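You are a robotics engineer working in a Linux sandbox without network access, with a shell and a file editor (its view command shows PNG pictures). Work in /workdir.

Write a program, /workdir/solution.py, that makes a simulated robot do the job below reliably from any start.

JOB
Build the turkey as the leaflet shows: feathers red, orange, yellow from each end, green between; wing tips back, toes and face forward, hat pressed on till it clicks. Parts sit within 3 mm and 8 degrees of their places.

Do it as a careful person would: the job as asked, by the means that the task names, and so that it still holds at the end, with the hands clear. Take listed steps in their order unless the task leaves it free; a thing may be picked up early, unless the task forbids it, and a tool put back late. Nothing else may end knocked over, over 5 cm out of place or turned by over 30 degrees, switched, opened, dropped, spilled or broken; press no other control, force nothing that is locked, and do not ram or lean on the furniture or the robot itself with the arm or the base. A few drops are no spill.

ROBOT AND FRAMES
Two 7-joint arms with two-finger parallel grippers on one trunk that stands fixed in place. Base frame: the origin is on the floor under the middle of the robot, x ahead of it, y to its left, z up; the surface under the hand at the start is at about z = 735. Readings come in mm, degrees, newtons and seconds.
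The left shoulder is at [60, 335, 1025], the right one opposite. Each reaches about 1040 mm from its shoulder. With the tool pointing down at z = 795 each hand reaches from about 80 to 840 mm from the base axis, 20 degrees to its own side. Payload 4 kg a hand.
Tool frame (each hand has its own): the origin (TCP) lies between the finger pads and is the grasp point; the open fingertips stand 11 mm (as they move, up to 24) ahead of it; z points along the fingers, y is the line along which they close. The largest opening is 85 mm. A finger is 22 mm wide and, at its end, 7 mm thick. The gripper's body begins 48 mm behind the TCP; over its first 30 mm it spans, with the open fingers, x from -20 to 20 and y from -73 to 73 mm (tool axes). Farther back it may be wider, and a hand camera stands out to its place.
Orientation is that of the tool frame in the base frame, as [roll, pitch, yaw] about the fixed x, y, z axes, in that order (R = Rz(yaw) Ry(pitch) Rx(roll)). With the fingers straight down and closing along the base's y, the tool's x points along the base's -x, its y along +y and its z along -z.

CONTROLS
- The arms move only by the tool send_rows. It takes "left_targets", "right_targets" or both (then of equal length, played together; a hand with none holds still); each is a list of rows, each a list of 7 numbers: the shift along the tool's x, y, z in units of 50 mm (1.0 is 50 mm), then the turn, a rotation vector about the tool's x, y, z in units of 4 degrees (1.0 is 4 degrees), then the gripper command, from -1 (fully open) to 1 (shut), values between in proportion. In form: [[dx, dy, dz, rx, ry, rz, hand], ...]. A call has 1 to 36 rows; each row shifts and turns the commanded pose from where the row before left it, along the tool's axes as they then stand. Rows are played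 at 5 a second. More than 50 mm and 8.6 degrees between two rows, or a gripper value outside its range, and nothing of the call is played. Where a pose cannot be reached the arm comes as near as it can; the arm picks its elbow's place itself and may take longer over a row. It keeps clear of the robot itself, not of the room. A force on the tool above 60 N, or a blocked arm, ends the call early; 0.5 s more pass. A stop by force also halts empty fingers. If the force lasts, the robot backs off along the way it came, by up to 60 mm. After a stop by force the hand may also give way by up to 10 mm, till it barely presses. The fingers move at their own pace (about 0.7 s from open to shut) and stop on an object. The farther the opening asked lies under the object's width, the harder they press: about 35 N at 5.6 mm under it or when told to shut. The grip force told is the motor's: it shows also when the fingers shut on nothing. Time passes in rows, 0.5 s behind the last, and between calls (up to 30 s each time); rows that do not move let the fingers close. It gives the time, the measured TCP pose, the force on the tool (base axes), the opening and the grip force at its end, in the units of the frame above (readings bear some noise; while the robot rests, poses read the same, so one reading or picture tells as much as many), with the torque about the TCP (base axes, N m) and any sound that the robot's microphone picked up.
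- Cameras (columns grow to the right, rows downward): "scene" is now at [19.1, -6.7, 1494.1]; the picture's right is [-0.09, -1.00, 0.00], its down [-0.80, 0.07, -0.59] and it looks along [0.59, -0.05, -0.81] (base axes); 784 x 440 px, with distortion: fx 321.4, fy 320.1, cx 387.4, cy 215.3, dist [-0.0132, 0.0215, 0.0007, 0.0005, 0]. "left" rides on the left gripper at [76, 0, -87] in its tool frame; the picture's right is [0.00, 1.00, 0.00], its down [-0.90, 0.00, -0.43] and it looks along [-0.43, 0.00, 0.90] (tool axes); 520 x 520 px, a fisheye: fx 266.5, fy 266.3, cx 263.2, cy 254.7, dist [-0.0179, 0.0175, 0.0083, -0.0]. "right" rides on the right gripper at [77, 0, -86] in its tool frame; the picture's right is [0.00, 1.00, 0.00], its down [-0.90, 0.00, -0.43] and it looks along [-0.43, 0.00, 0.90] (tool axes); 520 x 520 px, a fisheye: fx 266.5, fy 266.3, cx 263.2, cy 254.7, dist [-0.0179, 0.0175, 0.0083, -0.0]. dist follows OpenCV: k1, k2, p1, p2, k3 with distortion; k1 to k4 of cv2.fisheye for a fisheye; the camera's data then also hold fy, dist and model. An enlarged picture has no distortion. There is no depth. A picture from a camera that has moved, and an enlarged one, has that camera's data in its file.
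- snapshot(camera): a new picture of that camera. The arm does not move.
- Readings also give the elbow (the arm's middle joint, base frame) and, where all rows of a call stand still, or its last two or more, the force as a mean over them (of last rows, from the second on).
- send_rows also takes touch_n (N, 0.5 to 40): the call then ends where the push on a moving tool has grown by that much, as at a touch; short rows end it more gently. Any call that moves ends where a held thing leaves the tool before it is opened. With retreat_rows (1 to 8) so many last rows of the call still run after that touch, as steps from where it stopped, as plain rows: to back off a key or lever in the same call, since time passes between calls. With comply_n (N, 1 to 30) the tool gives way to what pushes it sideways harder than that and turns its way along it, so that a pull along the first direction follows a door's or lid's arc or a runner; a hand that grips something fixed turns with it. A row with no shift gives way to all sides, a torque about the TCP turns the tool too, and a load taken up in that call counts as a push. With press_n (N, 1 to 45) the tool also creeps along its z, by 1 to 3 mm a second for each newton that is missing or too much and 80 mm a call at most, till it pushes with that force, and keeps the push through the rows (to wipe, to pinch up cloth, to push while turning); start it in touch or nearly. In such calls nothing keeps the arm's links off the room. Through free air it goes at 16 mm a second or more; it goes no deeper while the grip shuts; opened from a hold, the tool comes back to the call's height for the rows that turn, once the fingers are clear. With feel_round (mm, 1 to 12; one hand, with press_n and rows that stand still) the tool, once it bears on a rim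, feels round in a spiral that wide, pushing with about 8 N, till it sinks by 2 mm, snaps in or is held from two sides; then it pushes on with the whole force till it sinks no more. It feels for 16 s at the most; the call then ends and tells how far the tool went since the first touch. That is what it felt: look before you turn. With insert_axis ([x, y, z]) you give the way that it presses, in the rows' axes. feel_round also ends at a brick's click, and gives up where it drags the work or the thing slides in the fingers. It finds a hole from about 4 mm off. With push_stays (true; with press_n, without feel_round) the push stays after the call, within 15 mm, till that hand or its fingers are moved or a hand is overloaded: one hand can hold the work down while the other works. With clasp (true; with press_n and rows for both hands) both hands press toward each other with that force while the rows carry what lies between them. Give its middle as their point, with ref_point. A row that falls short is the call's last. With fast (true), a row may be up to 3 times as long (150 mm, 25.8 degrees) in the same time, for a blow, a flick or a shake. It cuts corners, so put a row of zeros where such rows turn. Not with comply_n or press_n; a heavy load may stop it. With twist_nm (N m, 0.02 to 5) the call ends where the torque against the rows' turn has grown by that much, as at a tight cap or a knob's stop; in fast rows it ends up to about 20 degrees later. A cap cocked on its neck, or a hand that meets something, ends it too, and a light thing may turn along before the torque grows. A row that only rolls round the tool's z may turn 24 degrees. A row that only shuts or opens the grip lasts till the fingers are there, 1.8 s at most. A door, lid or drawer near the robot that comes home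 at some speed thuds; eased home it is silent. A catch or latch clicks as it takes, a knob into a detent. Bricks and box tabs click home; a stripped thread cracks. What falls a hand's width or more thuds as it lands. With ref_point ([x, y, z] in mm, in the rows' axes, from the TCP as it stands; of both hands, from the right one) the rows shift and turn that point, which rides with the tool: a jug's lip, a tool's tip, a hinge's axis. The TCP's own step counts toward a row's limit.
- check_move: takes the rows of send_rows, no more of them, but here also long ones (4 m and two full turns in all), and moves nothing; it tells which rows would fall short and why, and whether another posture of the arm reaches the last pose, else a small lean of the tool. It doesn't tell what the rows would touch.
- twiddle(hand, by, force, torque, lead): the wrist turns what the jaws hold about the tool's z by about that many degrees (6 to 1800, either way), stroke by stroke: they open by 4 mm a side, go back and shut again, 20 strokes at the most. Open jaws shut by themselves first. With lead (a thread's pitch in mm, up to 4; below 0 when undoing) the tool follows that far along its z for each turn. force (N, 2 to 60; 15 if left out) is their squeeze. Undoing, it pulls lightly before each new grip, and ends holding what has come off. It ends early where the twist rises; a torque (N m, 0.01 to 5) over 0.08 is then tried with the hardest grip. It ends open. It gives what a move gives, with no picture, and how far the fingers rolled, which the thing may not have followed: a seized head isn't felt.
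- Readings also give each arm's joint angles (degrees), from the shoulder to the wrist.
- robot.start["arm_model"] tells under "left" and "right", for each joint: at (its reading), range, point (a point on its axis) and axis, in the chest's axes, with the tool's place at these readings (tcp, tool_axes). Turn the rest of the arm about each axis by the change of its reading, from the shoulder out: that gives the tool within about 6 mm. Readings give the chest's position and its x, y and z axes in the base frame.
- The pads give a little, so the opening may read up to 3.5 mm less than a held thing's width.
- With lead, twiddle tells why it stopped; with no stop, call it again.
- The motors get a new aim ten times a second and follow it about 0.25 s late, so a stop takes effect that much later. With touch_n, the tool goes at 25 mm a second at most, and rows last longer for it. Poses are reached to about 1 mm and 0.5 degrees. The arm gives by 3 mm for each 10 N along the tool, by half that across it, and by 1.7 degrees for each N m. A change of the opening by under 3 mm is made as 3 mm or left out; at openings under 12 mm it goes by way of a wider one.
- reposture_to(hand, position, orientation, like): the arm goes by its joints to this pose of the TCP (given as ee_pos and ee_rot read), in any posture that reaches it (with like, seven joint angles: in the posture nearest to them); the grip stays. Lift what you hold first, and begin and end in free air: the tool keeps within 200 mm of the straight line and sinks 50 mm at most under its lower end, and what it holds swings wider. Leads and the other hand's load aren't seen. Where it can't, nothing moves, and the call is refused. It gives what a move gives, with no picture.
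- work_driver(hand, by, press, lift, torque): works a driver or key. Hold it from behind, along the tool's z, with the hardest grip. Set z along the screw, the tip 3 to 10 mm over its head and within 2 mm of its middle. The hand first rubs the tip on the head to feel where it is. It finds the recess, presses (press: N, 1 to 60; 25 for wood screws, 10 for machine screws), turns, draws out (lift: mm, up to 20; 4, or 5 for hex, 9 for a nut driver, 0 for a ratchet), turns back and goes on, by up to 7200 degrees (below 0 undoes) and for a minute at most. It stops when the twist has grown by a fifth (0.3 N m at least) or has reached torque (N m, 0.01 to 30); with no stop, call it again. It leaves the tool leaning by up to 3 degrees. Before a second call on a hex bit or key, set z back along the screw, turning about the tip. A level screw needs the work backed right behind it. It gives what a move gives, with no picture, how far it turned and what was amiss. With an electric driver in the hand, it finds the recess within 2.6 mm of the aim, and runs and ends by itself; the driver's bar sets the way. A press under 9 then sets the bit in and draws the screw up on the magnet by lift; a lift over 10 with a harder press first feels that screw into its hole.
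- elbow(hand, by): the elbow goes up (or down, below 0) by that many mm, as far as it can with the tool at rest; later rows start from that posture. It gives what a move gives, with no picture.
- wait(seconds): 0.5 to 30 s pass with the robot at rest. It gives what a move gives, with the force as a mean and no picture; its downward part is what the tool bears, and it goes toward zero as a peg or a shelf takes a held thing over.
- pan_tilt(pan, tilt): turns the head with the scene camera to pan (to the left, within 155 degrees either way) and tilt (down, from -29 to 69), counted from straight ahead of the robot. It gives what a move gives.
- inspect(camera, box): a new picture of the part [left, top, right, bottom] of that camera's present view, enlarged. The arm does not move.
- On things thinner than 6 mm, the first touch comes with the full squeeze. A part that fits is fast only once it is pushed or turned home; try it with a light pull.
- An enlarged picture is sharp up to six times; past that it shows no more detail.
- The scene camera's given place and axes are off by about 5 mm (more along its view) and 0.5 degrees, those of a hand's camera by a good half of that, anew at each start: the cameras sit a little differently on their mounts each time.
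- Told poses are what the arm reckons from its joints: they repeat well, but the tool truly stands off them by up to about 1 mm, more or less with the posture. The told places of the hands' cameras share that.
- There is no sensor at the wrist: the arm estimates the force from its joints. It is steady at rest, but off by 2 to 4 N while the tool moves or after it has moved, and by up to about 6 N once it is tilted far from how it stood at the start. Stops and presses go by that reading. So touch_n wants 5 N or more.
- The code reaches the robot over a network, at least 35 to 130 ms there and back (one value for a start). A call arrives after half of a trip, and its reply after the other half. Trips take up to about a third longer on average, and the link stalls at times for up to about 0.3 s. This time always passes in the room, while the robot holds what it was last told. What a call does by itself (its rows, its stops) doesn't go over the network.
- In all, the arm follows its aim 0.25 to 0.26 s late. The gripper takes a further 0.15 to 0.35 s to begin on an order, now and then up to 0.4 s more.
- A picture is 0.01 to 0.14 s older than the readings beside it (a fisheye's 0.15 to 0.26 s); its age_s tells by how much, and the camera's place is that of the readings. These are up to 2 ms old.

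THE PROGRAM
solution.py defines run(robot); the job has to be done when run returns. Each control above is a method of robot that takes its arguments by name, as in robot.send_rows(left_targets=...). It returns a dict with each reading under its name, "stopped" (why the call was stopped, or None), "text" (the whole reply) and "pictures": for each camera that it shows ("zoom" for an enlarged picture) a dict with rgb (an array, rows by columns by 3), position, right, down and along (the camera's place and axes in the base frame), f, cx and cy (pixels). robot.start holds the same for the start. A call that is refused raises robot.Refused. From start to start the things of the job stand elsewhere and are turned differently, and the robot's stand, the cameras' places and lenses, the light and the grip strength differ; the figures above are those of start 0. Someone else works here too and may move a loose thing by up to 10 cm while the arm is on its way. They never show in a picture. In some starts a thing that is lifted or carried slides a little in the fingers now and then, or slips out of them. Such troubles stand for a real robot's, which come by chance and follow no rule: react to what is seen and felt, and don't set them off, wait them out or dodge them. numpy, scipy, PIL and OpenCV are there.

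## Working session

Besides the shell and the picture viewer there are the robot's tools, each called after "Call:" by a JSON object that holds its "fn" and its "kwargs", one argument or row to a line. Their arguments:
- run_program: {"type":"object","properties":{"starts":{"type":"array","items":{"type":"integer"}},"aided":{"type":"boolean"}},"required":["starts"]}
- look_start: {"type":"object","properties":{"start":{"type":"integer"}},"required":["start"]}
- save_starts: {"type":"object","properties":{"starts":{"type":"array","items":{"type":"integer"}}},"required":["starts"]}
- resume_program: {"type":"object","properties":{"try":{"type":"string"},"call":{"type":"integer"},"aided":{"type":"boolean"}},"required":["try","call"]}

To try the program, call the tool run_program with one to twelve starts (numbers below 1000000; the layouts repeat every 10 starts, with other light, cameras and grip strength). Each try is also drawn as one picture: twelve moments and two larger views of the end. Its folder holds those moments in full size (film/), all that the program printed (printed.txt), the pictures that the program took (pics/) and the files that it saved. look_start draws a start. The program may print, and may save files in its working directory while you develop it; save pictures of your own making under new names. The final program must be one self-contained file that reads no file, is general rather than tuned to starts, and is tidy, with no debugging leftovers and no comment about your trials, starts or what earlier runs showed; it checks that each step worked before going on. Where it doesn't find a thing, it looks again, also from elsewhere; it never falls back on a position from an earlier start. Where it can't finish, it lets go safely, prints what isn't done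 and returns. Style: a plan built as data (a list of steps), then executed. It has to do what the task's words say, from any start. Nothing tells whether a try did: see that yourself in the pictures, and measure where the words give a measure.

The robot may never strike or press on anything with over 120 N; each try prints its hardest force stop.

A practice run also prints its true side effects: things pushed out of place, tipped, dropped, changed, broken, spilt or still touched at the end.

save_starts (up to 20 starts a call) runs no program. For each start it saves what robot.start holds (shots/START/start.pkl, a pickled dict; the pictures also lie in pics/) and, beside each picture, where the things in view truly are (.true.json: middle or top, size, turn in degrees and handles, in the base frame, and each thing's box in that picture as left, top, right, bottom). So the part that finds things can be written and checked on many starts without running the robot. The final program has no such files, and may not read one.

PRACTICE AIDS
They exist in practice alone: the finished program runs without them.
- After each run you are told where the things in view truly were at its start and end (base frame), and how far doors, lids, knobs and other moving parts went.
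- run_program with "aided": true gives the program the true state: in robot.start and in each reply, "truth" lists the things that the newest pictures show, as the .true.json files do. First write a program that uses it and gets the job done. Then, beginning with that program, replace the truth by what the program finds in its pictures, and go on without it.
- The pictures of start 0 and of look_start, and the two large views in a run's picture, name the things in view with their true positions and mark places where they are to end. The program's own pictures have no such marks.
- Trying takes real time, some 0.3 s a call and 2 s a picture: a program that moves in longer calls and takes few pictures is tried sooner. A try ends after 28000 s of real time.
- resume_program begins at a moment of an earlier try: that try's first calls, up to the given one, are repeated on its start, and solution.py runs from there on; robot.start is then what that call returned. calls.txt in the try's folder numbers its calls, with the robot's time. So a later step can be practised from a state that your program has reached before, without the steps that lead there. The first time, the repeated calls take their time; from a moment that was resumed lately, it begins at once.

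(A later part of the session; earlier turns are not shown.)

```bash
cd /workdir && cat src/a_geometry.py src/b_mesh.py src/c_parts.py
```

```text
"""Builds the table turkey as its leaflet shows.

Every part is a small polygon model.  Parts are found by matching the models' edges to
camera pictures, carried over on paths that are checked against the arm's joints and the
things on the table, lined up with their places by eye, and pushed home by feel.
Lengths are in mm, angles in degrees; a pose is a 4 x 4 matrix.
"""
import functools
import itertools
import math
from dataclasses import dataclass, field, replace

import cv2
import numpy as np
from scipy.spatial import ConvexHull, cKDTree
from scipy.spatial.transform import Rotation

# ----------------------------------------------------------------------------- poses

UP = np.array([0.0, 0.0, 1.0])


def shift(x=0.0, y=0.0, z=0.0):
    pose = np.eye(4)
    pose[:3, 3] = x, y, z
    return pose


def turn(x=0.0, y=0.0, z=0.0):
    """The rotation by a rotation vector in degrees."""
    pose = np.eye(4)
    pose[:3, :3] = cv2.Rodrigues(np.radians(np.array([x, y, z], float)))[0]
    return pose


def nudge(vector):
    """The pose made of a shift and a rotation vector."""
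    return shift(*vector[:3]) @ turn(*vector[3:])


def difference(start, end):
    """The nudge, in the axes of start, that leads to end."""
    step = inverse(start) @ end
    return np.r_[step[:3, 3], Rotation.from_matrix(step[:3, :3]).as_rotvec(degrees=True)]


def inverse(pose):
    back = np.eye(4)
    back[:3, :3] = pose[:3, :3].T
    back[:3, 3] = -pose[:3, :3].T @ pose[:3, 3]
    return back


def apply(pose, points):
    return np.asarray(points, float) @ pose[:3, :3].T + pose[:3, 3]


def placed(pose, position):
    """The pose's orientation at another position."""
    moved = pose.copy()
    moved[:3, 3] = position
    return moved


def heading(pose):
    return math.degrees(math.atan2(pose[1, 0], pose[0, 0]))


def wrap(angle):
    return (angle + 180.0) % 360.0 - 180.0


def norm(vectors):
    return np.linalg.norm(vectors, axis=-1)


def unit(vectors):
    return vectors / np.maximum(norm(vectors), 1e-12)[..., None]


# ----------------------------------------------------------------------------- polygon models

UNKNOWN = (math.nan,) * 3
COLOURS = {"mat": (172, 190, 160), "disc": (234, 211, 158), "wood": (210, 175, 115), "bark": (96, 72, 51),
           "brown": (127, 82, 55), "tan": (171, 122, 68), "cream": (223, 215, 180), "white": (220, 219, 206),
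           "red": (170, 50, 38), "orange": (208, 106, 38), "yellow": (222, 182, 45), "green": (98, 128, 55),
           "black": (50, 48, 45), "steel": (120, 120, 115), "hole": (55, 31, 19), "shade": (130, 122, 99),
           "ochre": (110, 80, 15), "rust": (110, 45, 12), "any": UNKNOWN}
TONE_AXES = np.array([[1 / 3, 1 / 3, 1 / 3], [0.7, -0.7, 0.0], [0.25, 0.25, -0.5]], np.float32)


def tone_of(rgb):
    """Lightness, redness and yellowness on a log scale, where a change of light is a mere offset."""
    return np.log(np.asarray(rgb, np.float32) + 20) @ TONE_AXES.T


def triangulate(points, normal):
    """Cuts a plane polygon into triangles by clipping ears."""
    def left_of(a, b, c):
        return np.cross(points[b] - points[a], points[c] - points[a]) @ normal

    rest, triangles = list(range(len(points))), []
    while len(rest) > 3:
        for k in range(len(rest)):
            a, b, c = rest[k - 2], rest[k - 1], rest[k]
            others = [i for i in rest if i not in (a, b, c)]
            covered = (left_of(a, b, others) > 0) & (left_of(b, c, others) > 0) & (left_of(c, a, others) > 0)
            if left_of(a, b, c) >= 0 and not covered.any():
                break
        triangles.append((a, b, c))
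        rest.remove(b)
    return triangles + [tuple(rest)]


def loft(rings, colour):
    """A solid through a stack of polygons, each counter-clockwise seen from the next."""
    rings = np.array(rings, float)
    count, n = rings.shape[:2]
    faces = [[r * n + i, r * n + (i + 1) % n, (r + 1) * n + (i + 1) % n, (r + 1) * n + i]
             for r in range(count - 1) for i in range(n)]
    faces += [list(range(n - 1, -1, -1)), list(range((count - 1) * n, count * n))]
    return rings.reshape(-1, 3), faces, colour


def level(outline, z):
    return [(x, y, z) for x, y in outline]


def prism(outline, low, high, colour):
    return loft([level(outline, low), level(outline, high)], colour)


def patch(outline, z, colour):
    """A flat mark that faces up: a hole's mouth or paint."""
    return np.array(level(outline, z + 0.02)), [list(range(len(outline)))], colour


def moved(piece, pose):
    return (apply(pose, piece[0]), *piece[1:])


def circle(radius, x=0.0, y=0.0, n=24):
    return [(x + radius * math.cos(a), y + radius * math.sin(a)) for a in np.arange(n) * 2 * math.pi / n]


def rectangle(width, depth, x=0.0, y=0.0):
    return [(x + i * width / 2, y + j * depth / 2) for i, j in ((-1, -1), (1, -1), (1, 1), (-1, 1))]


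def mirrored(half):
    """A whole outline from its right half, given from the bottom up."""
    return list(half) + [(-x, y) for x, y in reversed(half) if x > 0]


def lathe(profile, colour, n=24):
    return loft([level(circle(radius, n=n), z) for radius, z in profile], colour)


def slab(outline, thickness, colour):
    """An outline in x and z, cut from a board."""
    return moved(prism(outline, -thickness / 2, thickness / 2, colour), turn(90))


def painted(outline, depth, colour):
    """A mark in x and z on the face at y = -depth."""
    return moved(patch(outline, depth, colour), turn(90))


def box(low, high, colour):
    (x, y, _), (width, depth, _) = np.add(low, high) / 2, np.subtract(high, low)
    return prism(rectangle(width, depth, x, y), low[2], high[2], colour)


def square_peg(width, depth, low, high, chamfer, colour):
    tip = rectangle(width - 2 * chamfer, depth - 2 * chamfer)
    return loft([level(rectangle(width, depth), low), level(rectangle(width, depth), high - chamfer),
                 level(tip, high)], colour)


class Mesh:
    """Pieces joined into one rigid model, with the edges that can show in a picture."""

    def __init__(self, pieces):
        self.vertices = np.concatenate([piece[0] for piece in pieces])
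        normals, colours, triangles, owners, edges, first = [], [], [], [], {}, 0
        for points, faces, colour in pieces:
            for face in faces:
                corners = points[face]
                normal = unit(np.cross(corners, np.roll(corners, -1, 0)).sum(0))
                index = [first + i for i in face]
                for triangle in triangulate(corners, normal):
                    triangles.append([index[i] for i in triangle])
                    owners.append(len(normals))
                for a, b in zip(index, index[1:] + index[:1]):
                    edges.setdefault((min(a, b), max(a, b)), []).append(len(normals))
                normals.append(normal)
                colours.append(colour)
            first += len(points)
        self.normals, self.colours = np.array(normals), np.array(colours)
        self.tones = np.array([tone_of(COLOURS[colour]) for colour in colours])
        self.triangles, self.owners = np.array(triangles), np.array(owners)
        self.edges = np.array(list(edges))
        self.sides = np.array([(faces[0], faces[-1]) for faces in edges.values()])
        self.rims = self.sides[:, 0] == self.sides[:, 1]
        self.creases = (self.normals[self.sides[:, 0]] * self.normals[self.sides[:, 1]]).sum(1) < 0.6
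        self.rough = (self.colours[self.sides] == "bark").any(1)
        low, high = self.vertices.min(0), self.vertices.max(0)
        self.middle, self.size = (low + high) / 2, high - low
        self.radius = norm(self.vertices - self.middle).max()

    def depths(self, eye, rays):
        """How far along each unit ray from the eye the model is first met, and on which face."""
        depth, face = np.full(len(rays), np.inf), np.zeros(len(rays), int)
        centre = self.middle - eye
        near = np.flatnonzero((rays @ centre) ** 2 > centre @ centre - self.radius ** 2)
        if len(near):
            corners = self.vertices[self.triangles] - eye
            offsets = (corners[:, 0] * self.normals[self.owners]).sum(1)
            front = offsets < -1e-6
            corners, offsets, owners = corners[front], offsets[front], self.owners[front]
            walls = np.cross(corners, np.roll(corners, 1, 1))
            inside = np.all([rays[near] @ walls[:, k].T >= 0 for k in range(3)], 0)
            hits = np.where(inside, offsets / np.minimum(rays[near] @ self.normals[owners].T, -1e-12), np.inf)
            if len(owners):
                depth[near], face[near] = hits.min(1), owners[hits.argmin(1)]
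        return depth, face

    def surface(self, spacing):
        """Points all over the model, about that far apart."""
        points = [self.vertices]
        for a, b, c in self.vertices[self.triangles]:
            n = math.ceil(max(norm(b - a), norm(c - a), norm(c - b)) / spacing * 1.5)
            u, v = (grid.ravel() / n for grid in np.mgrid[:n + 1, :n + 1])
            points.append((a + np.outer(u, b - a) + np.outer(v, c - a))[u + v <= 1.0001])
        points = np.concatenate(points)
        return points[np.unique(np.round(points / spacing), axis=0, return_index=True)[1]]


# ----------------------------------------------------------------------------- the kit
# Each part stands on z = 0 and faces -y, as it does in the finished turkey.

LOG_TOP, PEG_X, PEG_Y, SLOT_Y, SLOT_DEPTH = 22.0, 17.0, -17.7, 46.3, 12.0
FAN_CENTRE, FAN_RADIUS, FAN_STEP, SOCKET_DEPTH = 52.0, 56.0, 22.0, 16.0
RACK_TOP, RACK_FLOOR = 21.0, 5.0
RACK_SLOTS = [(-44, -28), (0, -28), (44, -28), (-66, 28), (-22, 28), (22, 28), (66, 28)]
FEATHER_COLOURS = ["red", "orange", "yellow", "green", "yellow", "orange", "red"]
LEAFLET_SIZE, LEAFLET_LEAN = (422.0, 301.0), 30.0


def socket(index):
    """The axes of a socket of the tail block, with their origin in the middle of the fan."""
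    return shift(z=FAN_CENTRE) @ turn(y=(3 - index) * FAN_STEP)


def log_pieces():
    peg = lathe([(4, LOG_TOP), (4, 64.8), (2.8, 66)], "wood", 16)
    return [prism(circle(84, n=36), 0, LOG_TOP, "bark"), patch(circle(80.4, n=60), LOG_TOP, "disc"),
            patch(rectangle(56.8, 24.8, y=SLOT_Y), LOG_TOP + 0.02, "hole"),
            moved(peg, shift(-PEG_X, PEG_Y)), moved(peg, shift(PEG_X, PEG_Y))]


def block_pieces():
    arc = [(FAN_RADIUS * math.sin(a), FAN_CENTRE + FAN_RADIUS * math.cos(a))
           for a in np.radians(np.linspace(88, 0, 17))]
    mouth = patch(rectangle(12.5, 6.5), FAN_RADIUS, "hole")
    return [slab(mirrored([(27, 0), (28, 1), (28, 14), (50, 33.5)] + arc), 24, "brown"),
            *(moved(mouth, socket(index)) for index in range(7))]


def feather_pieces(colour):
    half = [(5.2, 0), (6, 1), (6, 20), (10.5, 38.5), (13, 54), (13.9, 66), (12.4, 77), (8, 88), (0, 96)]
    return [slab(mirrored(half), 6, colour)]


def rack_pieces():
    return [prism(rectangle(175, 91), 0, RACK_TOP, "wood")]


def full_rack_pieces():
    feather, = feather_pieces("orange")
    return rack_pieces() + [moved(feather, shift(x, y, RACK_FLOOR)) for x, y in RACK_SLOTS]


def foot_pieces():
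    half = [(0, -35.4), (0.8, -35), (5, -25.1), (13.2, -30.3), (13.9, -29.5), (11, -8), (11, 5), (6, 11)]
    return [prism(mirrored(half), 0, 10, "orange"), patch(circle(4.6), 10, "rust"),
            moved(patch(circle(4.6), 0, "rust"), turn(180))]


def bead_pieces():
    profile = [(8.55, 0), (10, 2), (11.05, 5), (11.05, 13), (10, 16), (8.55, 18)]
    return [lathe(profile, "yellow"), patch(circle(4.6), 18, "ochre"),
            moved(patch(circle(4.6), 0, "ochre"), turn(180))]


def body_pieces():
    side_peg = square_peg(8, 8, 29, 44, 1.2, "wood")
    belly = [(18.2 * x, 26.6 + 20.4 * z) for x, z in circle(1, n=32)]
    return [slab(mirrored([(25.5, 0), (29, 7), (29, 41.5), (24.9, 50.2), (16.8, 56)]), 36, "brown"),
            square_peg(12, 12, 56, 78, 1.2, "wood"), painted(belly, 18.1, "cream"),
            *(moved(side_peg, shift(z=30) @ turn(y=angle)) for angle in (-90, 90))]


def wing_pieces():
    outline = [(-8, 0), (24, 0), (38, 8.7), (38.6, 10), (30.5, 13), (34.9, 19), (35, 20.1), (24, 22),
               (25.6, 26.8), (25.7, 28.1), (4, 33), (-9, 31), (-15, 23), (-15, 10)]
    hole = painted(rectangle(8.9, 8.9, y=18), 6, "shade")
    return [moved(piece, turn(z=90)) for piece in (slab(outline, 12, "cream"), hole, moved(hole, turn(z=180)))]


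def collar_pieces():
    scallop = [(16 + 6.2 * math.cos(a), 6.2 * math.sin(a)) for a in np.radians([-57, -28.5, 0, 28.5])]
    outline = np.concatenate([apply(turn(z=30 * k), level(scallop, 0))[:, :2] for k in range(12)])
    return [prism(outline, 0, 8, "white"), patch(rectangle(13, 13), 8, "shade"),
            moved(patch(rectangle(13, 13), 0, "shade"), turn(180))]


def head_pieces():
    half = [(13, 0), (13, 21.1), (16, 24.7), (18.6, 30), (19, 36.4), (18, 41.4), (15.1, 46.9), (10.3, 51)]
    beak = loft([level(circle(5, y=31, n=4), 13), level(circle(1, y=31, n=4), 23.7)], "yellow")
    eyes = [painted(circle(radius, x, 40.25, 16), depth, colour) for x in (-7.5, 7.5)
            for radius, depth, colour in ((4.77, 13.5, "white"), (2.4, 13.8, "black"))]
    return [slab(mirrored(half), 26, "tan"), lathe([(3, 51), (3, 58.8), (1.8, 60)], "wood", 16),
            moved(beak, turn(90)), *eyes]


def hat_pieces():
    return [lathe([(20, 0), (20, 3.5)], "black"), lathe([(13, 3.5), (13, 10)], "orange"),
            lathe([(12.95, 10), (11.5, 28)], "black")]


def leaflet_pieces():
    width, height = LEAFLET_SIZE
    return [moved(box((-width / 2, 0, 0), (width / 2, 2, height), "white"), turn(-LEAFLET_LEAN))]


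def spun(count, flip=None):
    """The poses that leave a shape as it was: turns about z, and each of them turned over."""
    turns = [turn(z=360 * k / count) for k in range(count)]
    return turns + ([pose @ shift(z=flip) @ turn(y=180) for pose in turns] if flip else [])


@dataclass
class Pinch:
    """A line through two opposite faces of a part, and how far the fingertips may reach past it, best first."""
    centre: tuple
    axis: tuple
    width: float
    bites: tuple
    cost: float = 0.0


@dataclass(eq=False)
class Kind:
    name: str
    mesh: Mesh
    colour: str
    pinches: list = field(default_factory=list)
    twins: list = field(default_factory=lambda: spun(1))

    def cloud(self):
        return self.mesh.surface(min(2.0 + self.mesh.radius / 40, 8.0))


X, Y, Z = np.eye(3)
LOG = Kind("log slice", Mesh(log_pieces()), "disc", [Pinch((0, PEG_Y, 50), X, 42, (16,))])
BLOCK = Kind("tail block", Mesh(block_pieces()), "brown", [Pinch((0, 0, 84), Y, 24, (18,))], spun(2))
FEATHERS = {colour: Kind(f"{colour} feather", Mesh(feather_pieces(colour)), colour,
                         [Pinch((0, 0, 68), Y, 6, (14, 8)), Pinch((0, 0, 76), Y, 6, (12, 7), 0.7)], spun(2))
            for colour in ("red", "orange", "yellow", "green")}
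FOOT = Kind("foot", Mesh(foot_pieces()), "orange",
            [Pinch((0, 2, 5), X, 22, (2.5, 1)), Pinch((0, -12.2, 5), Y, 46.4, (2.5, 1), 2)], spun(1, flip=10))
BEAD = Kind("bead", Mesh(bead_pieces()), "yellow", [Pinch((0, 0, 9), X, 22.1, (5, 2, 0))], spun(24, flip=18))
BODY = Kind("body", Mesh(body_pieces()), "brown",
            [Pinch((0, 0, 67), X, 12, (9, 5)), Pinch((0, 0, 67), Y, 12, (9, 5), 0.5),
             Pinch((0, 0, 40), Y, 36, (14,))])
WING = Kind("wing", Mesh(wing_pieces()), "cream",
            [Pinch((0, 8, 18), X, 12, (10,)), Pinch((0, 33.5, 15.5), X, 12, (0,)), Pinch((0, 34.5, 16.5), X, 12, (0,), 1.5)])
COLLAR = Kind("collar", Mesh(collar_pieces()), "white",
              [Pinch((0, 0, 4), apply(turn(z=angle), X), 43.3, (2, 1)) for angle in (15, 45, 75)], spun(4, flip=8))
HEAD = Kind("head", Mesh(head_pieces()), "tan", [Pinch((0, 0, 34), X, 38, (10, 6))])
HAT = Kind("hat", Mesh(hat_pieces()), "black", [Pinch((0, 0, 8), X, 26, (3, 1))], spun(24))
RACK = Kind("rack", Mesh(rack_pieces()), "wood")
FULL_RACK = Kind("rack", Mesh(full_rack_pieces()), "wood")
LEAFLET = Kind("leaflet", Mesh(leaflet_pieces()), "white")


@dataclass(eq=False)
class Thing:
    kind: Kind
    pose: np.ndarray

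    @property
    def middle(self):
        return apply(self.pose, self.kind.mesh.middle)

    @property
    def cloud(self):
        return apply(self.pose, self.kind.cloud)
```

```bash
cd /workdir && cat src/d_vision.py
```

```text
# ----------------------------------------------------------------------------- matching models to pictures

MAT = tone_of(COLOURS["mat"])
HUE_WEIGHT = np.array([1.0, 3.0, 2.0], np.float32)
SEARCH = 13


@dataclass(eq=False)
class View:
    """A picture without distortion; spread tells how far its camera may be from the given pose."""
    tones: np.ndarray
    pose: np.ndarray
    f: float
    centre: np.ndarray
    spread: tuple = (0.01,) * 6

    @property
    def eye(self):
        return self.pose[:3, 3]

    def project(self, points):
        local = apply(inverse(self.pose), points)
        return local[..., :2] / np.maximum(local[..., 2:], 1.0) * self.f + self.centre

    def rays(self, pixels):
        flat = (np.asarray(pixels) - self.centre) / self.f
        return unit(np.concatenate([flat, np.ones_like(flat[..., :1])], -1)) @ self.pose[:3, :3].T

    def at_height(self, pixels, z):
        rays = self.rays(pixels)
        return self.eye + rays * (z - self.eye[2]) / np.minimum(rays[..., 2:], -0.05)

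    def scale_at(self, point):
        return self.f / max(apply(inverse(self.pose), point)[2], 40.0)

    def shows(self, pixels, margin=3):
        return ((pixels > margin) & (pixels < np.array(self.tones.shape[1::-1]) - 1 - margin)).all(-1)

    def read(self, pixels):
        grid = np.asarray(pixels, np.float32).reshape(-1, pixels.shape[-2], 2)
        tones = cv2.remap(self.tones, grid, None, cv2.INTER_LINEAR, borderMode=cv2.BORDER_REPLICATE)
        return tones.reshape(*pixels.shape[:-1], -1)

    def around(self, point, radius, scale):
        """The part of the picture round a point, at no more than that many pixels per mm."""
        size = np.array(self.tones.shape[1::-1])
        middle, half = self.project(point), 1.3 * radius * self.scale_at(point)
        low = np.clip(middle - half, 0, size - 16).astype(int)
        high = np.clip(middle + half, low + 16, size).astype(int)
        factor = min(scale / self.scale_at(point), 1.0)
        factor = max(factor, 4 / (high - low).min())
        tones = cv2.resize(self.tones[low[1]:high[1], low[0]:high[0]], None, fx=factor, fy=factor,
                           interpolation=cv2.INTER_AREA)
        return View(cv2.GaussianBlur(tones, (0, 0), 0.8), self.pose, self.f * factor,
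                    (self.centre - low + 0.5) * factor - 0.5, self.spread)


def cast(view, pixels, scene):
    """What should show at these pixels: its depth, which thing of the scene it is, and its tone."""
    rays = view.rays(pixels)
    depth, owner, tones = np.full(len(rays), np.inf), np.full(len(rays), -1), np.tile(MAT, (len(rays), 1))
    for index, thing in enumerate(scene):
        mesh, axes = thing.kind.mesh, thing.pose[:3, :3]
        met, face = mesh.depths((view.eye - thing.pose[:3, 3]) @ axes, rays @ axes)
        nearer = met < depth
        if nearer.any():
            depth[nearer], owner[nearer], tones[nearer] = met[nearer], index, mesh.tones[face[nearer]]
            tones[nearer, 0] -= 0.3 * (1 - np.maximum(mesh.normals[face[nearer]] @ axes[2], -0.5))
    return depth, owner, tones


@dataclass
class Edges:
    """Points on the edges of a thing that a view should show, and the change of tone across each."""
    points: np.ndarray
    pixels: np.ndarray
    normals: np.ndarray
    contrast: np.ndarray
    weights: np.ndarray


def edges_of(thing, view, scene, most=260):
    mesh = thing.kind.mesh
    ends = mesh.vertices[mesh.edges]
    facing = ((apply(inverse(thing.pose), view.eye) - ends[:, :1]) * mesh.normals[mesh.sides]).sum(2) > 0
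    shown = (facing[:, 0] != facing[:, 1]) | (facing.all(1) & (mesh.rims | mesh.creases))
    ends = apply(thing.pose, ends[shown])
    spans = np.diff(view.project(ends), axis=1)[:, 0]
    lengths = np.minimum(norm(spans), 1500.0)
    marks = np.arange(1.0, lengths.sum(), 2.0)
    edge = np.searchsorted(np.cumsum(lengths), marks)
    share = (np.cumsum(lengths)[edge] - marks) / lengths[edge]
    points = ends[edge, 1] + (ends[edge, 0] - ends[edge, 1]) * share[:, None]
    chosen = np.flatnonzero(view.shows(view.project(points)))
    stride = math.ceil(len(chosen) / most) or 1
    points, edge = points[chosen[::stride]], edge[chosen[::stride]]
    pixels, normals = view.project(points), unit(spans[edge])[:, ::-1] * (-1, 1)
    depth, _, tones = cast(view, np.concatenate([pixels, pixels + 1.5 * normals, pixels - 1.5 * normals]), scene)
    _, ahead, behind = np.split(tones, 3)
    contrast = np.nan_to_num(ahead - behind) * HUE_WEIGHT
    weights = np.clip(norm(contrast) / 0.3, 0.3, 1.0) * np.where(mesh.rough[shown][edge], 0.1, 1.0)
    weights *= 2.0 * stride / view.scale_at(thing.middle)
    free = depth[:len(points)] > norm(points - view.eye) - 0.6
    return Edges(points[free], pixels[free], normals[free], contrast[free], weights[free])


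def edge_peaks(edges, view, reach):
    """Looks across each edge for steps of tone: where they lie, in pixels, and how well they suit."""
    steps = np.arange(-reach - 3.0, reach + 4)
    across = edges.pixels[:, None] + steps[:, None] * edges.normals[:, None]
    along = edges.normals[:, None, ::-1] * (-1.5, 1.5)
    line = (view.read(across - along) + view.read(across) + view.read(across + along)) / 3
    slope = norm(line[:, 3:-1] - line[:, 1:-3])
    before, peak, after = slope[:, :-2], slope[:, 1:-1], slope[:, 2:]
    places = steps[3:-3] + 0.5 * (before - after) / np.minimum(before - 2 * peak + after, -1e-6)
    change = (line[:, 5:-1] - line[:, 1:-5]) * HUE_WEIGHT
    expected = np.repeat(edges.contrast[:, None], change.shape[1], 1)
    expected[..., 0] += np.clip(change[..., 0] - expected[..., 0], -0.25, 0.25)
    agreement = np.maximum((unit(change) * unit(expected)).sum(2), 0)
    suits = agreement ** 3 * np.minimum(norm(change) / (0.3 * norm(expected) + 1e-6), 1)
    found = (peak > before) & (peak >= after) & view.shows(across[:, 3:-3], 1)
    return np.where(found, places, 0), np.where(found, suits * peak ** 2 / (peak ** 2 + 0.04 ** 2), 0)


@dataclass(eq=False)
class Play:
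    """Things that may be off together, by about spread: mm along and degrees about the frame's axes."""
    things: list
    frame: np.ndarray
    spread: tuple


def levers(frame, points, gradients):
    """How the pixels across the edges follow a nudge of a frame that carries the points."""
    gradients = gradients @ frame[:3, :3]
    return np.c_[gradients, np.radians(np.cross(apply(inverse(frame), points), gradients))]


def fit(views, plays, scene, reaches=(8.0, 3.0, 1.2)):
    """Moves things and cameras till the edges of the models lie on those of the pictures."""
    things = list(dict.fromkeys(thing for play in plays for thing in play.things))
    stiffness = np.concatenate([item.spread for item in plays + views]) ** -2.0
    total = np.zeros(len(stiffness))
    for reach in reaches:
        rows = []
        for (index, whole), thing in itertools.product(enumerate(views, len(plays)), things):
            view = whole.around(thing.middle, thing.kind.mesh.radius + 2 * reach, (SEARCH - 2) / reach)
            edges = edges_of(thing, view, scene)
            if not len(edges.points):
                continue
            local = apply(inverse(view.pose), edges.points)
            gradients = np.c_[edges.normals, -(edges.normals * local[:, :2]).sum(1) / local[:, 2]]
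            gradients = gradients * view.f / local[:, 2:] @ view.pose[:3, :3].T
            slopes = np.zeros((len(local), len(total) // 6, 6))
            slopes[:, index] = -levers(view.pose, edges.points, gradients)
            for k, play in enumerate(plays):
                if thing in play.things:
                    slopes[:, k] = levers(play.frame, edges.points, gradients)
            scale = view.scale_at(thing.middle)
            rows.append((slopes.reshape(len(local), -1), *edge_peaks(edges, view, SEARCH), edges.weights / 6,
                         np.full(len(local), min(reach * scale, SEARCH)),
                         np.full(len(local), math.hypot(0.35, 0.12 * scale))))
        if not rows:
            return
        slopes, places, suits, weights, radii, noise = (np.concatenate(column) for column in zip(*rows))
        step = np.zeros(len(total))
        for narrowing in np.geomspace(0.6, 0.15, 12):
            width = np.maximum(radii * narrowing, 0.8)
            pulls = suits * np.exp(-0.5 * ((places - (slopes @ step)[:, None]) / width[:, None]) ** 2)
            trust = weights / (pulls.sum(1) + 0.15) / (noise ** 2 + (0.2 * width) ** 2)
            step = np.linalg.solve(slopes.T * (trust * pulls.sum(1)) @ slopes + np.diag(stiffness),
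                                   slopes.T @ (trust * (pulls * places).sum(1)) - stiffness * total)
        total += step
        for play, vector in zip(plays, step.reshape(-1, 6)):
            motion = play.frame @ nudge(vector) @ np.linalg.inv(play.frame)
            play.frame = motion @ play.frame
            for thing in play.things:
                thing.pose = motion @ thing.pose
        for view, vector in zip(views, step.reshape(-1, 6)[len(plays):]):
            view.pose = view.pose @ nudge(vector)


def support(thing, views, scene, slack=0.6):
    """The share of the thing's visible edges that the pictures confirm."""
    confirmed, expected = 0.0, 8.0
    for whole in views:
        view = whole.around(thing.middle, thing.kind.mesh.radius + 5, 2 / slack)
        edges = edges_of(thing, view, scene)
        if len(edges.points):
            places, suits = edge_peaks(edges, view, 4)
            width = max(slack * view.scale_at(thing.middle), 1.0)
            confirmed += edges.weights @ (suits * np.exp(-0.5 * (places / width) ** 2)).max(1)
            expected += edges.weights.sum()
    return confirmed / expected


def likeness(tones, expected):
    """How well tones, taken relative to the mat's, suit the expected ones."""
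    tolerance = np.array([0.3, 0.05, 0.05]) + np.array([0.15, 0.2, 0.2]) * abs(expected)
    return np.exp(-0.5 * (((tones - expected) / tolerance) ** 2).sum(-1))


def bareness(tones):
    """How much tones, taken relative to the mat's, look like the mat in light or shade."""
    return np.exp(-0.5 * ((tones[..., 0] / 0.45) ** 2 + (np.maximum(tones[..., 1], 0) / 0.035) ** 2
                          + (tones[..., 2] / 0.12) ** 2))


def colouring(thing, whole, scene):
    """How well the picture's colours suit the thing's faces."""
    view = whole.around(thing.middle, thing.kind.mesh.radius, 30 / thing.kind.mesh.radius)
    pixels = np.stack(np.meshgrid(*(np.arange(1.0, n - 1, 2) for n in view.tones.shape[1::-1])), -1).reshape(-1, 2)
    _, owner, tones = cast(view, pixels, scene)
    own = (owner == scene.index(thing)) & ~np.isnan(tones[:, 0])
    if own.sum() < 8 or own.all():
        return 0.0
    misfit = view.read(pixels) - tones
    light = np.nanmedian(misfit[owner < 0] if (owner < 0).sum() > 20 else misfit, 0)
    return likeness(tones[own] + misfit[own] - light - MAT, tones[own] - MAT).mean()


def standing(kind, rest, yaw, middle, table):
    """The pose of a part that lies on the table that way up, with its middle over that point."""
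    pose = turn(z=yaw) @ rest
    corners = apply(pose, kind.mesh.vertices)
    return placed(pose, np.r_[middle[:2] - apply(pose, kind.mesh.middle)[:2], table - corners[:, 2].min()])


def proposals(kind, whole, poses, scene, reach):
    """Slides the model over the picture from each of the poses; gives the best poses first."""
    middle = apply(poses[0], kind.mesh.middle)
    view = whole.around(middle, kind.mesh.radius + reach, max(26 / kind.mesh.radius, 0.3))
    slopes = np.stack(np.gradient(cv2.GaussianBlur(view.tones * HUE_WEIGHT, (0, 0), 1.0), axis=(1, 0)), -2)
    slopes = slopes.reshape(*slopes.shape[:2], 6)
    span = math.ceil(reach * view.scale_at(middle))
    slopes = np.pad(slopes / (norm(slopes)[..., None] + 0.04), ((span, span), (span, span), (0, 0)))
    windows = np.lib.stride_tricks.sliding_window_view(slopes.astype(np.float32), (2 * span + 1,) * 2, (0, 1))
    results = []
    for pose in poses:
        thing = Thing(kind, pose)
        edges = edges_of(thing, view, scene + [thing], 120)
        sure = edges.contrast / np.maximum(norm(edges.contrast), 0.25)[:, None] * edges.weights[:, None]
        wanted = (edges.normals[:, :, None] * sure[:, None]).reshape(-1, 6)
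        columns, rows = np.round(edges.pixels).astype(int).T
        scores = np.tensordot(wanted.astype(np.float32), windows[rows, columns], 2)
        offset = np.array(np.unravel_index(scores.argmax(), scores.shape))[::-1] - span
        spot = view.at_height(view.project(thing.middle) + offset, thing.middle[2])
        results.append((scores.max() / (norm(wanted).sum() + 0.3 * kind.mesh.radius),
                        shift(*(spot - thing.middle)) @ pose))
    return [pose for _, pose in sorted(results, key=lambda result: -result[0])]


def gap(kind, pose, other):
    """The distance and the angle between two poses of a part, not counting its symmetries."""
    steps = inverse(pose) @ other @ np.array(kind.twins)
    angles = np.degrees(np.arccos(np.clip((np.trace(steps, axis1=1, axis2=2) - 2) / 2, -1, 1)))
    return norm(steps[angles.argmin(), :3, 3]), angles.min()


def on_table(thing, doubt=5.0):
    return Play([thing], shift(*thing.middle), (doubt, doubt, 0.1, 0.1, 0.1, 2 * doubt))


def recognise(kind, view, poses, scene, reach, tries=4):
    """The best match for a part near the given poses, and its rating between 0 and 1."""
    starts, best = [], (0.0, None)
    for pose in proposals(kind, view, poses, scene, reach):
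        if len(starts) < tries and all(gap(kind, pose, other)[1] > 25 for other in starts):
            starts.append(pose)
    coarse = min(kind.mesh.radius / 5, 12.0)
    for pose in starts:
        thing, steady = Thing(kind, pose), replace(view, spread=(0.01,) * 6)
        fit([steady], [on_table(thing)], scene + [thing], (coarse, 3.0, 1.5))
        rating = support(thing, [steady], scene + [thing], 0.8) * colouring(thing, steady, scene + [thing]) ** 0.5
        if rating > best[0]:
            best = rating, thing
    return best


def face_about(thing, views, scene):
    """Turns a thing that looks alike from before and behind if its colours clearly say so."""
    other = Thing(thing.kind, thing.pose @ turn(z=180))
    others = [other if item is thing else item for item in scene]
    if sum(colouring(other, view, others) - colouring(thing, view, scene) for view in views) > 0.08:
        thing.pose = other.pose


def sightings(kind, view, scene, table, allowed, most):
    """Spots on the table where the picture has a blot of the part's colour, best first."""
    middle = view.at_height(np.array(view.tones.shape[1::-1]) / 2, table)
    small = view.around(middle, 1e4, 7 / min(kind.mesh.radius, 30))
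    radius = kind.mesh.radius * small.scale_at(middle)
    pixels = np.stack(np.meshgrid(*(np.arange(n) for n in small.tones.shape[1::-1])), -1)
    known = (cast(small, pixels.reshape(-1, 2), scene)[1] >= 0).reshape(pixels.shape[:2]).astype(np.uint8)
    open_ground = (cv2.dilate(known, None) == 0) & allowed(small.at_height(pixels, table))
    if not open_ground.any():
        return []
    mat = overall = np.median(small.tones[open_ground], 0)
    for _ in range(2):
        bare = (bareness(small.tones - mat) * open_ground)[..., None]
        sums = cv2.GaussianBlur(np.dstack([small.tones * bare, bare]), (0, 0), 14)
        mat = (sums[..., :3] + 0.01 * overall) / (sums[..., 3:] + 0.01)
    colour = likeness(small.tones - mat, tone_of(COLOURS[kind.colour]) - MAT - (0.1, 0, 0))
    colour *= (1 - bareness(small.tones - mat)) * open_ground
    heat = cv2.GaussianBlur(colour, (0, 0), 0.4 * radius) - cv2.GaussianBlur(colour, (0, 0), radius)
    peaks = (heat == cv2.dilate(heat, np.ones((int(radius) | 1,) * 2))) & (heat > 0.01)
    return small.at_height(pixels[peaks][np.argsort(-heat[peaks])[:most]], table + kind.mesh.middle[2])


def mat_outline(view, table):
    """The corners of the green mat that lies in front of the robot."""
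    ahead = np.array([(x, y, table) for x in range(350, 700, 10) for y in range(-400, 150, 10)], float)
    mat = np.median(view.read(view.project(ahead)), 0)
    mask = (bareness(cv2.GaussianBlur(view.tones, (0, 0), 1.5) - mat) > 0.3).astype(np.uint8)
    mask = cv2.morphologyEx(mask, cv2.MORPH_OPEN, np.ones((7, 7), np.uint8))
    border = max(cv2.findContours(mask, cv2.RETR_EXTERNAL, cv2.CHAIN_APPROX_NONE)[0], key=cv2.contourArea)
    return cv2.boxPoints(cv2.minAreaRect(view.at_height(border[:, 0], table)[:, :2].astype(np.float32)))


def inside_by(corners, points):
    """How far points lie inside a convex outline, seen from above."""
    inward = unit(np.roll(corners, -1, 0) - corners)[:, ::-1] * (-1, 1)
    inward *= np.sign(inward[0] @ (corners.mean(0) - corners[0]))
    return ((np.asarray(points)[..., None, :2] - corners) * inward).sum(-1).min(-1)
```

```bash
cd /workdir && cat src/e_arm.py src/f_planning.py src/g_leaflet.py
```

```text
# ----------------------------------------------------------------------------- the arms

DOWN = np.diag([-1.0, 1.0, -1.0, 1.0])
ROW_SHIFT, ROW_TURN, ROWS_PER_CALL, FULL_WIDTH = 50.0, 4.0, 36, 85.0


def tool_pose(position, azimuth, lean=(0.0, 0.0)):
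    """The tool pointing down, turned about the vertical, then leant by a level rotation vector."""
    return shift(*position) @ turn(*lean) @ turn(z=azimuth) @ DOWN


def azimuth_and_lean(pose):
    axis = np.cross(-UP, pose[:3, 2])
    lean = unit(axis) * math.degrees(math.atan2(norm(axis), -pose[2, 2]))
    return heading(turn(*-lean) @ pose @ DOWN), lean[:2]


def fingertip(width):
    """How far the fingertips stand ahead of the TCP at this opening."""
    return math.sqrt(57.1 ** 2 - (width / 2 - 5.5) ** 2) - 32.9


@functools.cache
def gripper_boxes(width):
    """Boxes that hold the gripper and the wrist, as low and high corners in the tool frame; pads first."""
    tip, inner = fingertip(width), width / 2
    finger = np.array([[(-11, inner, tip - 37.5), (11, inner + 7, tip)],
                       [(-8, inner + 7, tip - 38), (8, inner + 13.5, tip - 6)],
                       [(-14, inner + 1, tip - 48), (14, inner + 14.5, tip - 38)],
                       [(-14, inner + 14, tip - 62), (14, inner + 33, tip - 41.5)],
                       [(-19.5, min(inner + 1, 30), -100), (19.5, max(inner + 15, 22), tip - 46)],
                       [(-15, 20, -100), (15, min(inner + 52, 74), tip - 58)]])
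    fixed = [[(-20, -42, -100), (20, 42, -48)], [(-39, -39, -170), (39, 39, -96)],
             [(30, -15, -118), (100, 15, -82)], [(35, -46, -172), (73, 46, -138)],
             [(-56, -25, -124), (-24, 25, -84)], [(-46, -46, -360), (46, 46, -170)]]
    fingers = np.stack([finger, np.sort(finger * (1, -1, 1), 1)], 1).reshape(-1, 2, 3)
    return np.concatenate([fingers, fixed])


@functools.cache
def gripper_kinds(width):
    """The finger pads, modelled closely enough to be matched, their holders, and the rest of the hand."""
    tip = fingertip(width)
    outline = mirrored([(10.9, tip - 37.2), (10.9, tip - 5), (10.2, tip - 2.5), (8.4, tip - 0.7), (5.9, tip)])
    pads = [moved(slab(outline, 6.5, "black"), shift(y=side * (width + 6.5) / 2)) for side in (-1, 1)]
    pads += [moved(patch(rectangle(33.2, 5.2, 20.6 - tip, side * (width + 7.8) / 2), 10.9, "steel"), turn(y=90))
             for side in (-1, 1)]
    holders = [box(low, high, "black") for low, high in gripper_boxes(width)[2:4]]
    rest = [box(low, high, "any") for low, high in gripper_boxes(width)[4:]]
    return Kind("pads", Mesh(pads), "steel"), Kind("holders", Mesh(holders), "black"), Kind("hand", Mesh(rest), "any")


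class Arm:
    """One arm with its gripper and camera."""

    def __init__(self, link, side):
        self.link, self.side = link, side
        self.outward = 1.0 if side == "left" else -1.0
        model = link.reply["arm_model"][side]
        joints = np.array(model["point"]) + link.reply["chest position"]
        self.shoulder = np.r_[joints[0, :2], joints[1, 2]]
        self.upper, self.fore = norm(joints[3] - self.shoulder), norm(joints[5] - joints[3])
        self.hand = norm(np.subtract(model["tcp"], model["point"][5]))
        self.opening = FULL_WIDTH
        self.park = tool_pose((290.0, 540.0 * self.outward, 1040.0), 110.0 * self.outward)

    @property
    def pose(self):
        pose = shift(*self.link.reply[f"{self.side}_ee_pos"])
        pose[:3, :3] = Rotation.from_euler("xyz", self.link.reply[f"{self.side}_ee_rot"], degrees=True).as_matrix()
        return pose

    @property
    def width(self):
        return self.link.reply[f"{self.side}_width"]

    @property
    def force(self):
        return np.array(self.link.reply[f"{self.side}_contact_force"])

    def posture(self, poses):
        """Reach from shoulder to wrist, bend of the wrist and roll of the last joint, elbow up and out."""
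        along = poses[..., :3, 2]
        span = poses[..., :3, 3] - self.hand * along - self.shoulder
        reach, ahead = norm(span), unit(span)
        upward = unit(UP - ahead * ahead[..., 2:])
        aside = 0.96 * upward + 0.28 * self.outward * np.cross(upward, ahead)
        base = (reach ** 2 + self.upper ** 2 - self.fore ** 2) / (2 * reach)
        height = np.sqrt(np.maximum(self.upper ** 2 - base ** 2, 0))
        forearm = unit(span - ahead * base[..., None] - aside * height[..., None])
        hinge = np.cross(along, forearm)
        roll = np.arctan2((hinge * poses[..., :3, 0]).sum(-1), (hinge * poses[..., :3, 1]).sum(-1))
        return reach, np.degrees(np.arccos(np.clip((forearm * along).sum(-1), -1, 1))), np.degrees(roll)

    def slack(self, poses):
        """How far the arm is from the ends of its range, in degrees or the like; below 0 is out of reach."""
        reach, bend, roll = self.posture(poses)
        forward = poses[..., 0, 3] - self.hand * poses[..., 0, 2] - self.shoulder[0]
        return np.min([(718 - reach) / 3, (reach - 290) / 3, (forward - 180) / 3,
                       bend - 20, 108 - bend, 162 - abs(roll)], 0)

    def glide(self, start, end, pace=1.0):
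        """The poses of the rows from start to end, gathering and losing speed gently."""
        (azimuth, lean), (last_azimuth, last_lean) = azimuth_and_lean(start), azimuth_and_lean(end)
        unroll = self.posture(start)[2] - self.posture(end)[2]
        spin = unroll + wrap(last_azimuth - azimuth - unroll)
        way = end[:3, 3] - start[:3, 3]
        effort = max(norm(way) / 45, math.hypot(spin, norm(last_lean - lean)) / 7.5) / pace
        speeds = [0.35]
        while sum(speeds) < effort:
            speeds = [min(0.35 * (1 + min(k, len(speeds) - k)), 1.0) for k in range(len(speeds) + 1)]
        return [tool_pose(start[:3, 3] + way * s, azimuth + spin * s, lean + (last_lean - lean) * s)
                for s in np.cumsum(speeds) / sum(speeds)]

    def play(self, poses, **options):
        """Sends the rows that lead through these poses; returns why they were cut short, if they were."""
        scale = [ROW_SHIFT] * 3 + [ROW_TURN] * 3
        grip = 1 - 2 * float(np.clip(self.opening, 0, FULL_WIDTH)) / FULL_WIDTH
        rows = [[*(difference(a, b) / scale).tolist(), grip] for a, b in zip([self.pose] + poses, poses)]
        for first in range(0, len(rows), ROWS_PER_CALL):
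            self.link.call("send_rows", **{f"{self.side}_targets": rows[first:first + ROWS_PER_CALL]}, **options)
            if self.link.reply["stopped"]:
                break
        return self.link.reply["stopped"]

    def move(self, *goals, pace=1.0, **options):
        poses = [self.pose]
        for goal in goals:
            poses += self.glide(poses[-1], goal, pace) + [goal]
        return self.play(poses[1:] + [goals[-1]] * 2, **options)

    def open_to(self, width):
        self.opening = width
        self.play([self.pose] * 2)


class Link:
    """The robot and its latest readings."""

    def __init__(self, robot):
        self.robot, self.reply = robot, dict(robot.start)

    def call(self, control, **arguments):
        self.reply.update(getattr(self.robot, control)(**arguments))
        return self.reply


# ----------------------------------------------------------------------------- choosing grips and routes

TABLE, HOVER = 735.0, 75.0
LEAST_ROOM = np.array([0.9] * 4 + [1.5] * 8 + [3.0] * 6)


class Setback(Exception):
    """Something did not go as planned."""


def room(points, pose, boxes, heed=30.0):
    """The distance from each box, placed at the pose, to the nearest of the points, up to heed."""
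    back = inverse(pose).astype(np.float32)
    local, low, high = back[:3, :3] @ points.T + back[:3, 3:], *boxes.transpose(1, 2, 0).astype(np.float32)
    near = local[:, None, ((local > low.min(1)[:, None] - heed) & (local < high.max(1)[:, None] + heed)).all(0)]
    outside = np.maximum(np.maximum(low[..., None] - near, near - high[..., None]), 0)
    return np.sqrt((outside * outside).sum(0).min(1, initial=heed ** 2))


def height(poses, boxes):
    """How far the lowest corner of each box is above the table."""
    return np.minimum(poses[..., None, 2, :3] * boxes[:, 0], poses[..., None, 2, :3] * boxes[:, 1]).sum(-1) \
        + poses[..., None, 2, 3] - TABLE


def clouds(things):
    return np.concatenate([thing.cloud for thing in things] + [np.zeros((0, 3))]).astype(np.float32)


@dataclass
class Holds:
    """All the ways to hold a part: the tool's pose in the part's frame, the jaws' width, and a cost."""
    tools: np.ndarray
    widths: np.ndarray
    costs: np.ndarray


@functools.cache
def holds_of(kind):
    found = []
    for pinch in kind.pinches:
        ahead = X if pinch.axis[2] else -Z
        jaws = shift(*pinch.centre)
        jaws[:3, :3] = np.c_[np.cross(pinch.axis, ahead), pinch.axis, ahead]
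        for angle, flip, side, (rank, bite) in itertools.product(range(0, 360, 5), (0, 180), (0, -7, 7),
                                                                 enumerate(pinch.bites)):
            tool = jaws @ turn(y=angle) @ turn(z=flip) @ shift(side, 0, bite - fingertip(pinch.width))
            if room(kind.cloud, tool, gripper_boxes(pinch.width + 1), 1).min() > 0.2:
                found.append((tool, pinch.width, pinch.cost + 0.6 * rank + 0.3 * abs(side)))
    return Holds(*(np.array(column) for column in zip(*found)))


class Berth:
    """The tool poses with which an arm can take a part from a place, or put it there, and what each costs.

    The part leaves the place by the shift exit; the jaws come and go along their own axis, gape wider than it.
    Whether a pose clears the things around is only worked out once that pose is wanted.
    """

    def __init__(self, arm, kind, pose, exit, gape, things, front=(0, 0, 0), rocks=(0,)):
        self.arm, self.holds, self.exit, self.gape = arm, holds_of(kind), np.asarray(exit, float), gape
        self.around = clouds(thing for thing in things if norm(thing.middle - pose[:3, 3]) < 300 + thing.kind.mesh.radius)
        self.all = np.r_[self.around, clouds([Thing(kind, pose)])]
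        rockings = np.array([shift(z=12) @ turn(rock) @ shift(z=-12) for rock in rocks])
        tools = pose @ np.array(kind.twins)[:, None] @ self.holds.tools[:, None, None] @ rockings
        self.tools = tools.reshape(len(tools), -1, 4, 4)
        self.costs = np.full(self.tools.shape[:2], np.inf)
        self.checked = np.zeros(self.costs.shape, bool)
        leans = np.degrees(np.arccos(np.clip(-self.tools[..., 2, 2], -1, 1)))
        for width in set(self.holds.widths):
            index = np.nonzero((leans < 65) & (self.holds.widths == width)[:, None])
            tools = self.tools[index]
            slack = np.min([arm.slack(poses) for poses in (tools, shift(*exit) @ tools, tools @ shift(z=-HOVER))], 0)
            fits = (slack > 0) & (height(tools, gripper_boxes(width)) > 1.4 * LEAST_ROOM).all(1)
            costs = (leans[index] / 35) ** 2 + 2 * np.exp(-slack.clip(0) / 8) + abs(np.array(rocks))[index[1] % len(rocks)] / 2
            costs += 4 * np.maximum(-tools[:, :3, 0] @ front, 0)
            self.costs[index] = np.where(fits, costs, np.inf)

    def check(self, hold, option):
        tool, width = self.tools[hold, option], self.holds.widths[hold]
        stations = [(self.all, tool @ shift(z=-back), min(width + self.gape, FULL_WIDTH)) for back in (0, 10, 22, 36, 54, HOVER)]
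        stations += [(self.around, shift(*self.exit * share) @ tool, width) for share in (0, 0.15, 0.3, 0.6, 1)]
        spare = np.full(len(LEAST_ROOM), np.inf)
        for points, pose, opening in stations:
            spare = np.minimum(spare, room(points, pose, gripper_boxes(opening), 16) / LEAST_ROOM)
            if spare.min() < 1:
                break
        self.checked[hold, option] = True
        self.costs[hold, option] += np.inf if spare.min() < 1 else (np.maximum(1 - spare / 4, 0) ** 2).sum()


@dataclass
class Transfer:
    """One carry by one arm: the tool's poses at both ends."""
    cost: float
    arm: Arm
    width: float
    grip: np.ndarray
    start: np.ndarray
    end: np.ndarray


def best_transfer(source, target, limit=np.inf):
    """The cheapest hold that suits both berths, if there is one under the limit."""
    holds, ends = source.holds, (target, source)
    totals = holds.costs + source.costs.min(1) + target.costs.min(1)
    while totals.min() < limit:
        hold = totals.argmin()
        options = [berth.costs[hold].argmin() for berth in ends]
        unchecked = [(berth, option) for berth, option in zip(ends, options) if not berth.checked[hold, option]]
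        if not unchecked:
            return Transfer(totals[hold], source.arm, holds.widths[hold], inverse(holds.tools[hold]),
                            source.tools[hold, options[1]], target.tools[hold, options[0]])
        unchecked[0][0].check(hold, unchecked[0][1])
        totals[hold] = holds.costs[hold] + source.costs[hold].min() + target.costs[hold].min()
    return None


def within_reach(arm, pose):
    """The pose, drawn in toward the shoulder if the arm is too short for it."""
    for _ in range(40):
        if arm.posture(pose)[0] < 712:
            break
        pose = shift(*5 * unit((arm.shoulder - pose[:3, 3])[:2])) @ pose
    return pose


def route(arm, goal, things, load=None):
    """Stations to the goal: straight up, across at the lowest height that clears everything, and straight down."""
    start, points, hand = arm.pose, clouds(things), gripper_boxes(round(max(arm.width, arm.opening)))
    bodies = [(np.eye(4), hand)]
    if load:
        mesh = load.kind.mesh
        bodies.append((inverse(start) @ load.pose, np.array([[mesh.middle - mesh.size / 2, mesh.middle + mesh.size / 2]])))

    def space(pose):
        return min(min(room(points, pose @ offset, boxes).min(), height(pose @ offset, boxes).min())
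                   for offset, boxes in bodies)

    def free(first, last, least, pace):
        poses = [first] + arm.glide(first, last, pace)
        return arm.slack(np.array(poses)).min() > leeway and all(space(pose) >= least for pose in poses)

    leeway = min(arm.slack(start), arm.slack(goal), 0) - 3
    tight = [min(0.6 * space(pose), 8.0) for pose in (start, goal)]
    if norm(difference(start, goal)) < 30 and free(start, goal, min(tight), 0.2):
        return [goal]
    for level in np.arange(min(start[2, 3], goal[2, 3]), 1120, 20):
        up, over = (within_reach(arm, shift(z=max(level - pose[2, 3], 0)) @ pose) for pose in (start, goal))
        if free(up, over, 18, 0.6) and free(start, up, tight[0], 0.3) and free(over, goal, tight[1], 0.3):
            return [pose for pose, end in ((up, start), (over, goal)) if pose[2, 3] > end[2, 3] + 1] + [goal]
    raise Setback("there is no free way for the arm")
# ----------------------------------------------------------------------------- the leaflet, as data


@dataclass(eq=False)
class Step:
    """A part goes to its seat on the host, the last depth mm of the way along the direction push."""
    name: str
    kind: Kind
    host: str = None
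    seat: np.ndarray = None
    depth: float = 0.0
    push: tuple = (0, 0, -1)
    drop: float = 0.0
    clicks: bool = False


SIDES = (("right", -1), ("left", 1))
PLAN = [
    Step("log slice", LOG),
    Step("tail block", BLOCK, "log slice", shift(0, SLOT_Y, LOG_TOP - SLOT_DEPTH), SLOT_DEPTH),
    *(Step(f"feather {index + 1}", FEATHERS[FEATHER_COLOURS[index]], "tail block",
           socket(index) @ shift(z=FAN_RADIUS - SOCKET_DEPTH), SOCKET_DEPTH) for index in (0, 6, 1, 5, 2, 4, 3)),
    *(Step(f"{name} foot", FOOT, "log slice", shift(side * PEG_X, PEG_Y, LOG_TOP), 44, drop=6) for name, side in SIDES),
    *(Step(f"{name} bead", BEAD, "log slice", shift(side * PEG_X, PEG_Y, LOG_TOP + 10), 34) for name, side in SIDES),
    Step("body", BODY, "log slice", shift(0, PEG_Y, LOG_TOP + 28), 16),
    *(Step(f"{name} wing", WING, "body", shift(side * 35, 0, 12), 15, (-side, 0, 0)) for name, side in SIDES),
    Step("collar", COLLAR, "body", shift(z=56), 22),
    Step("head", HEAD, "body", shift(z=64), 14),
    Step("hat", HAT, "head", shift(z=51), 9, clicks=True),
]
```

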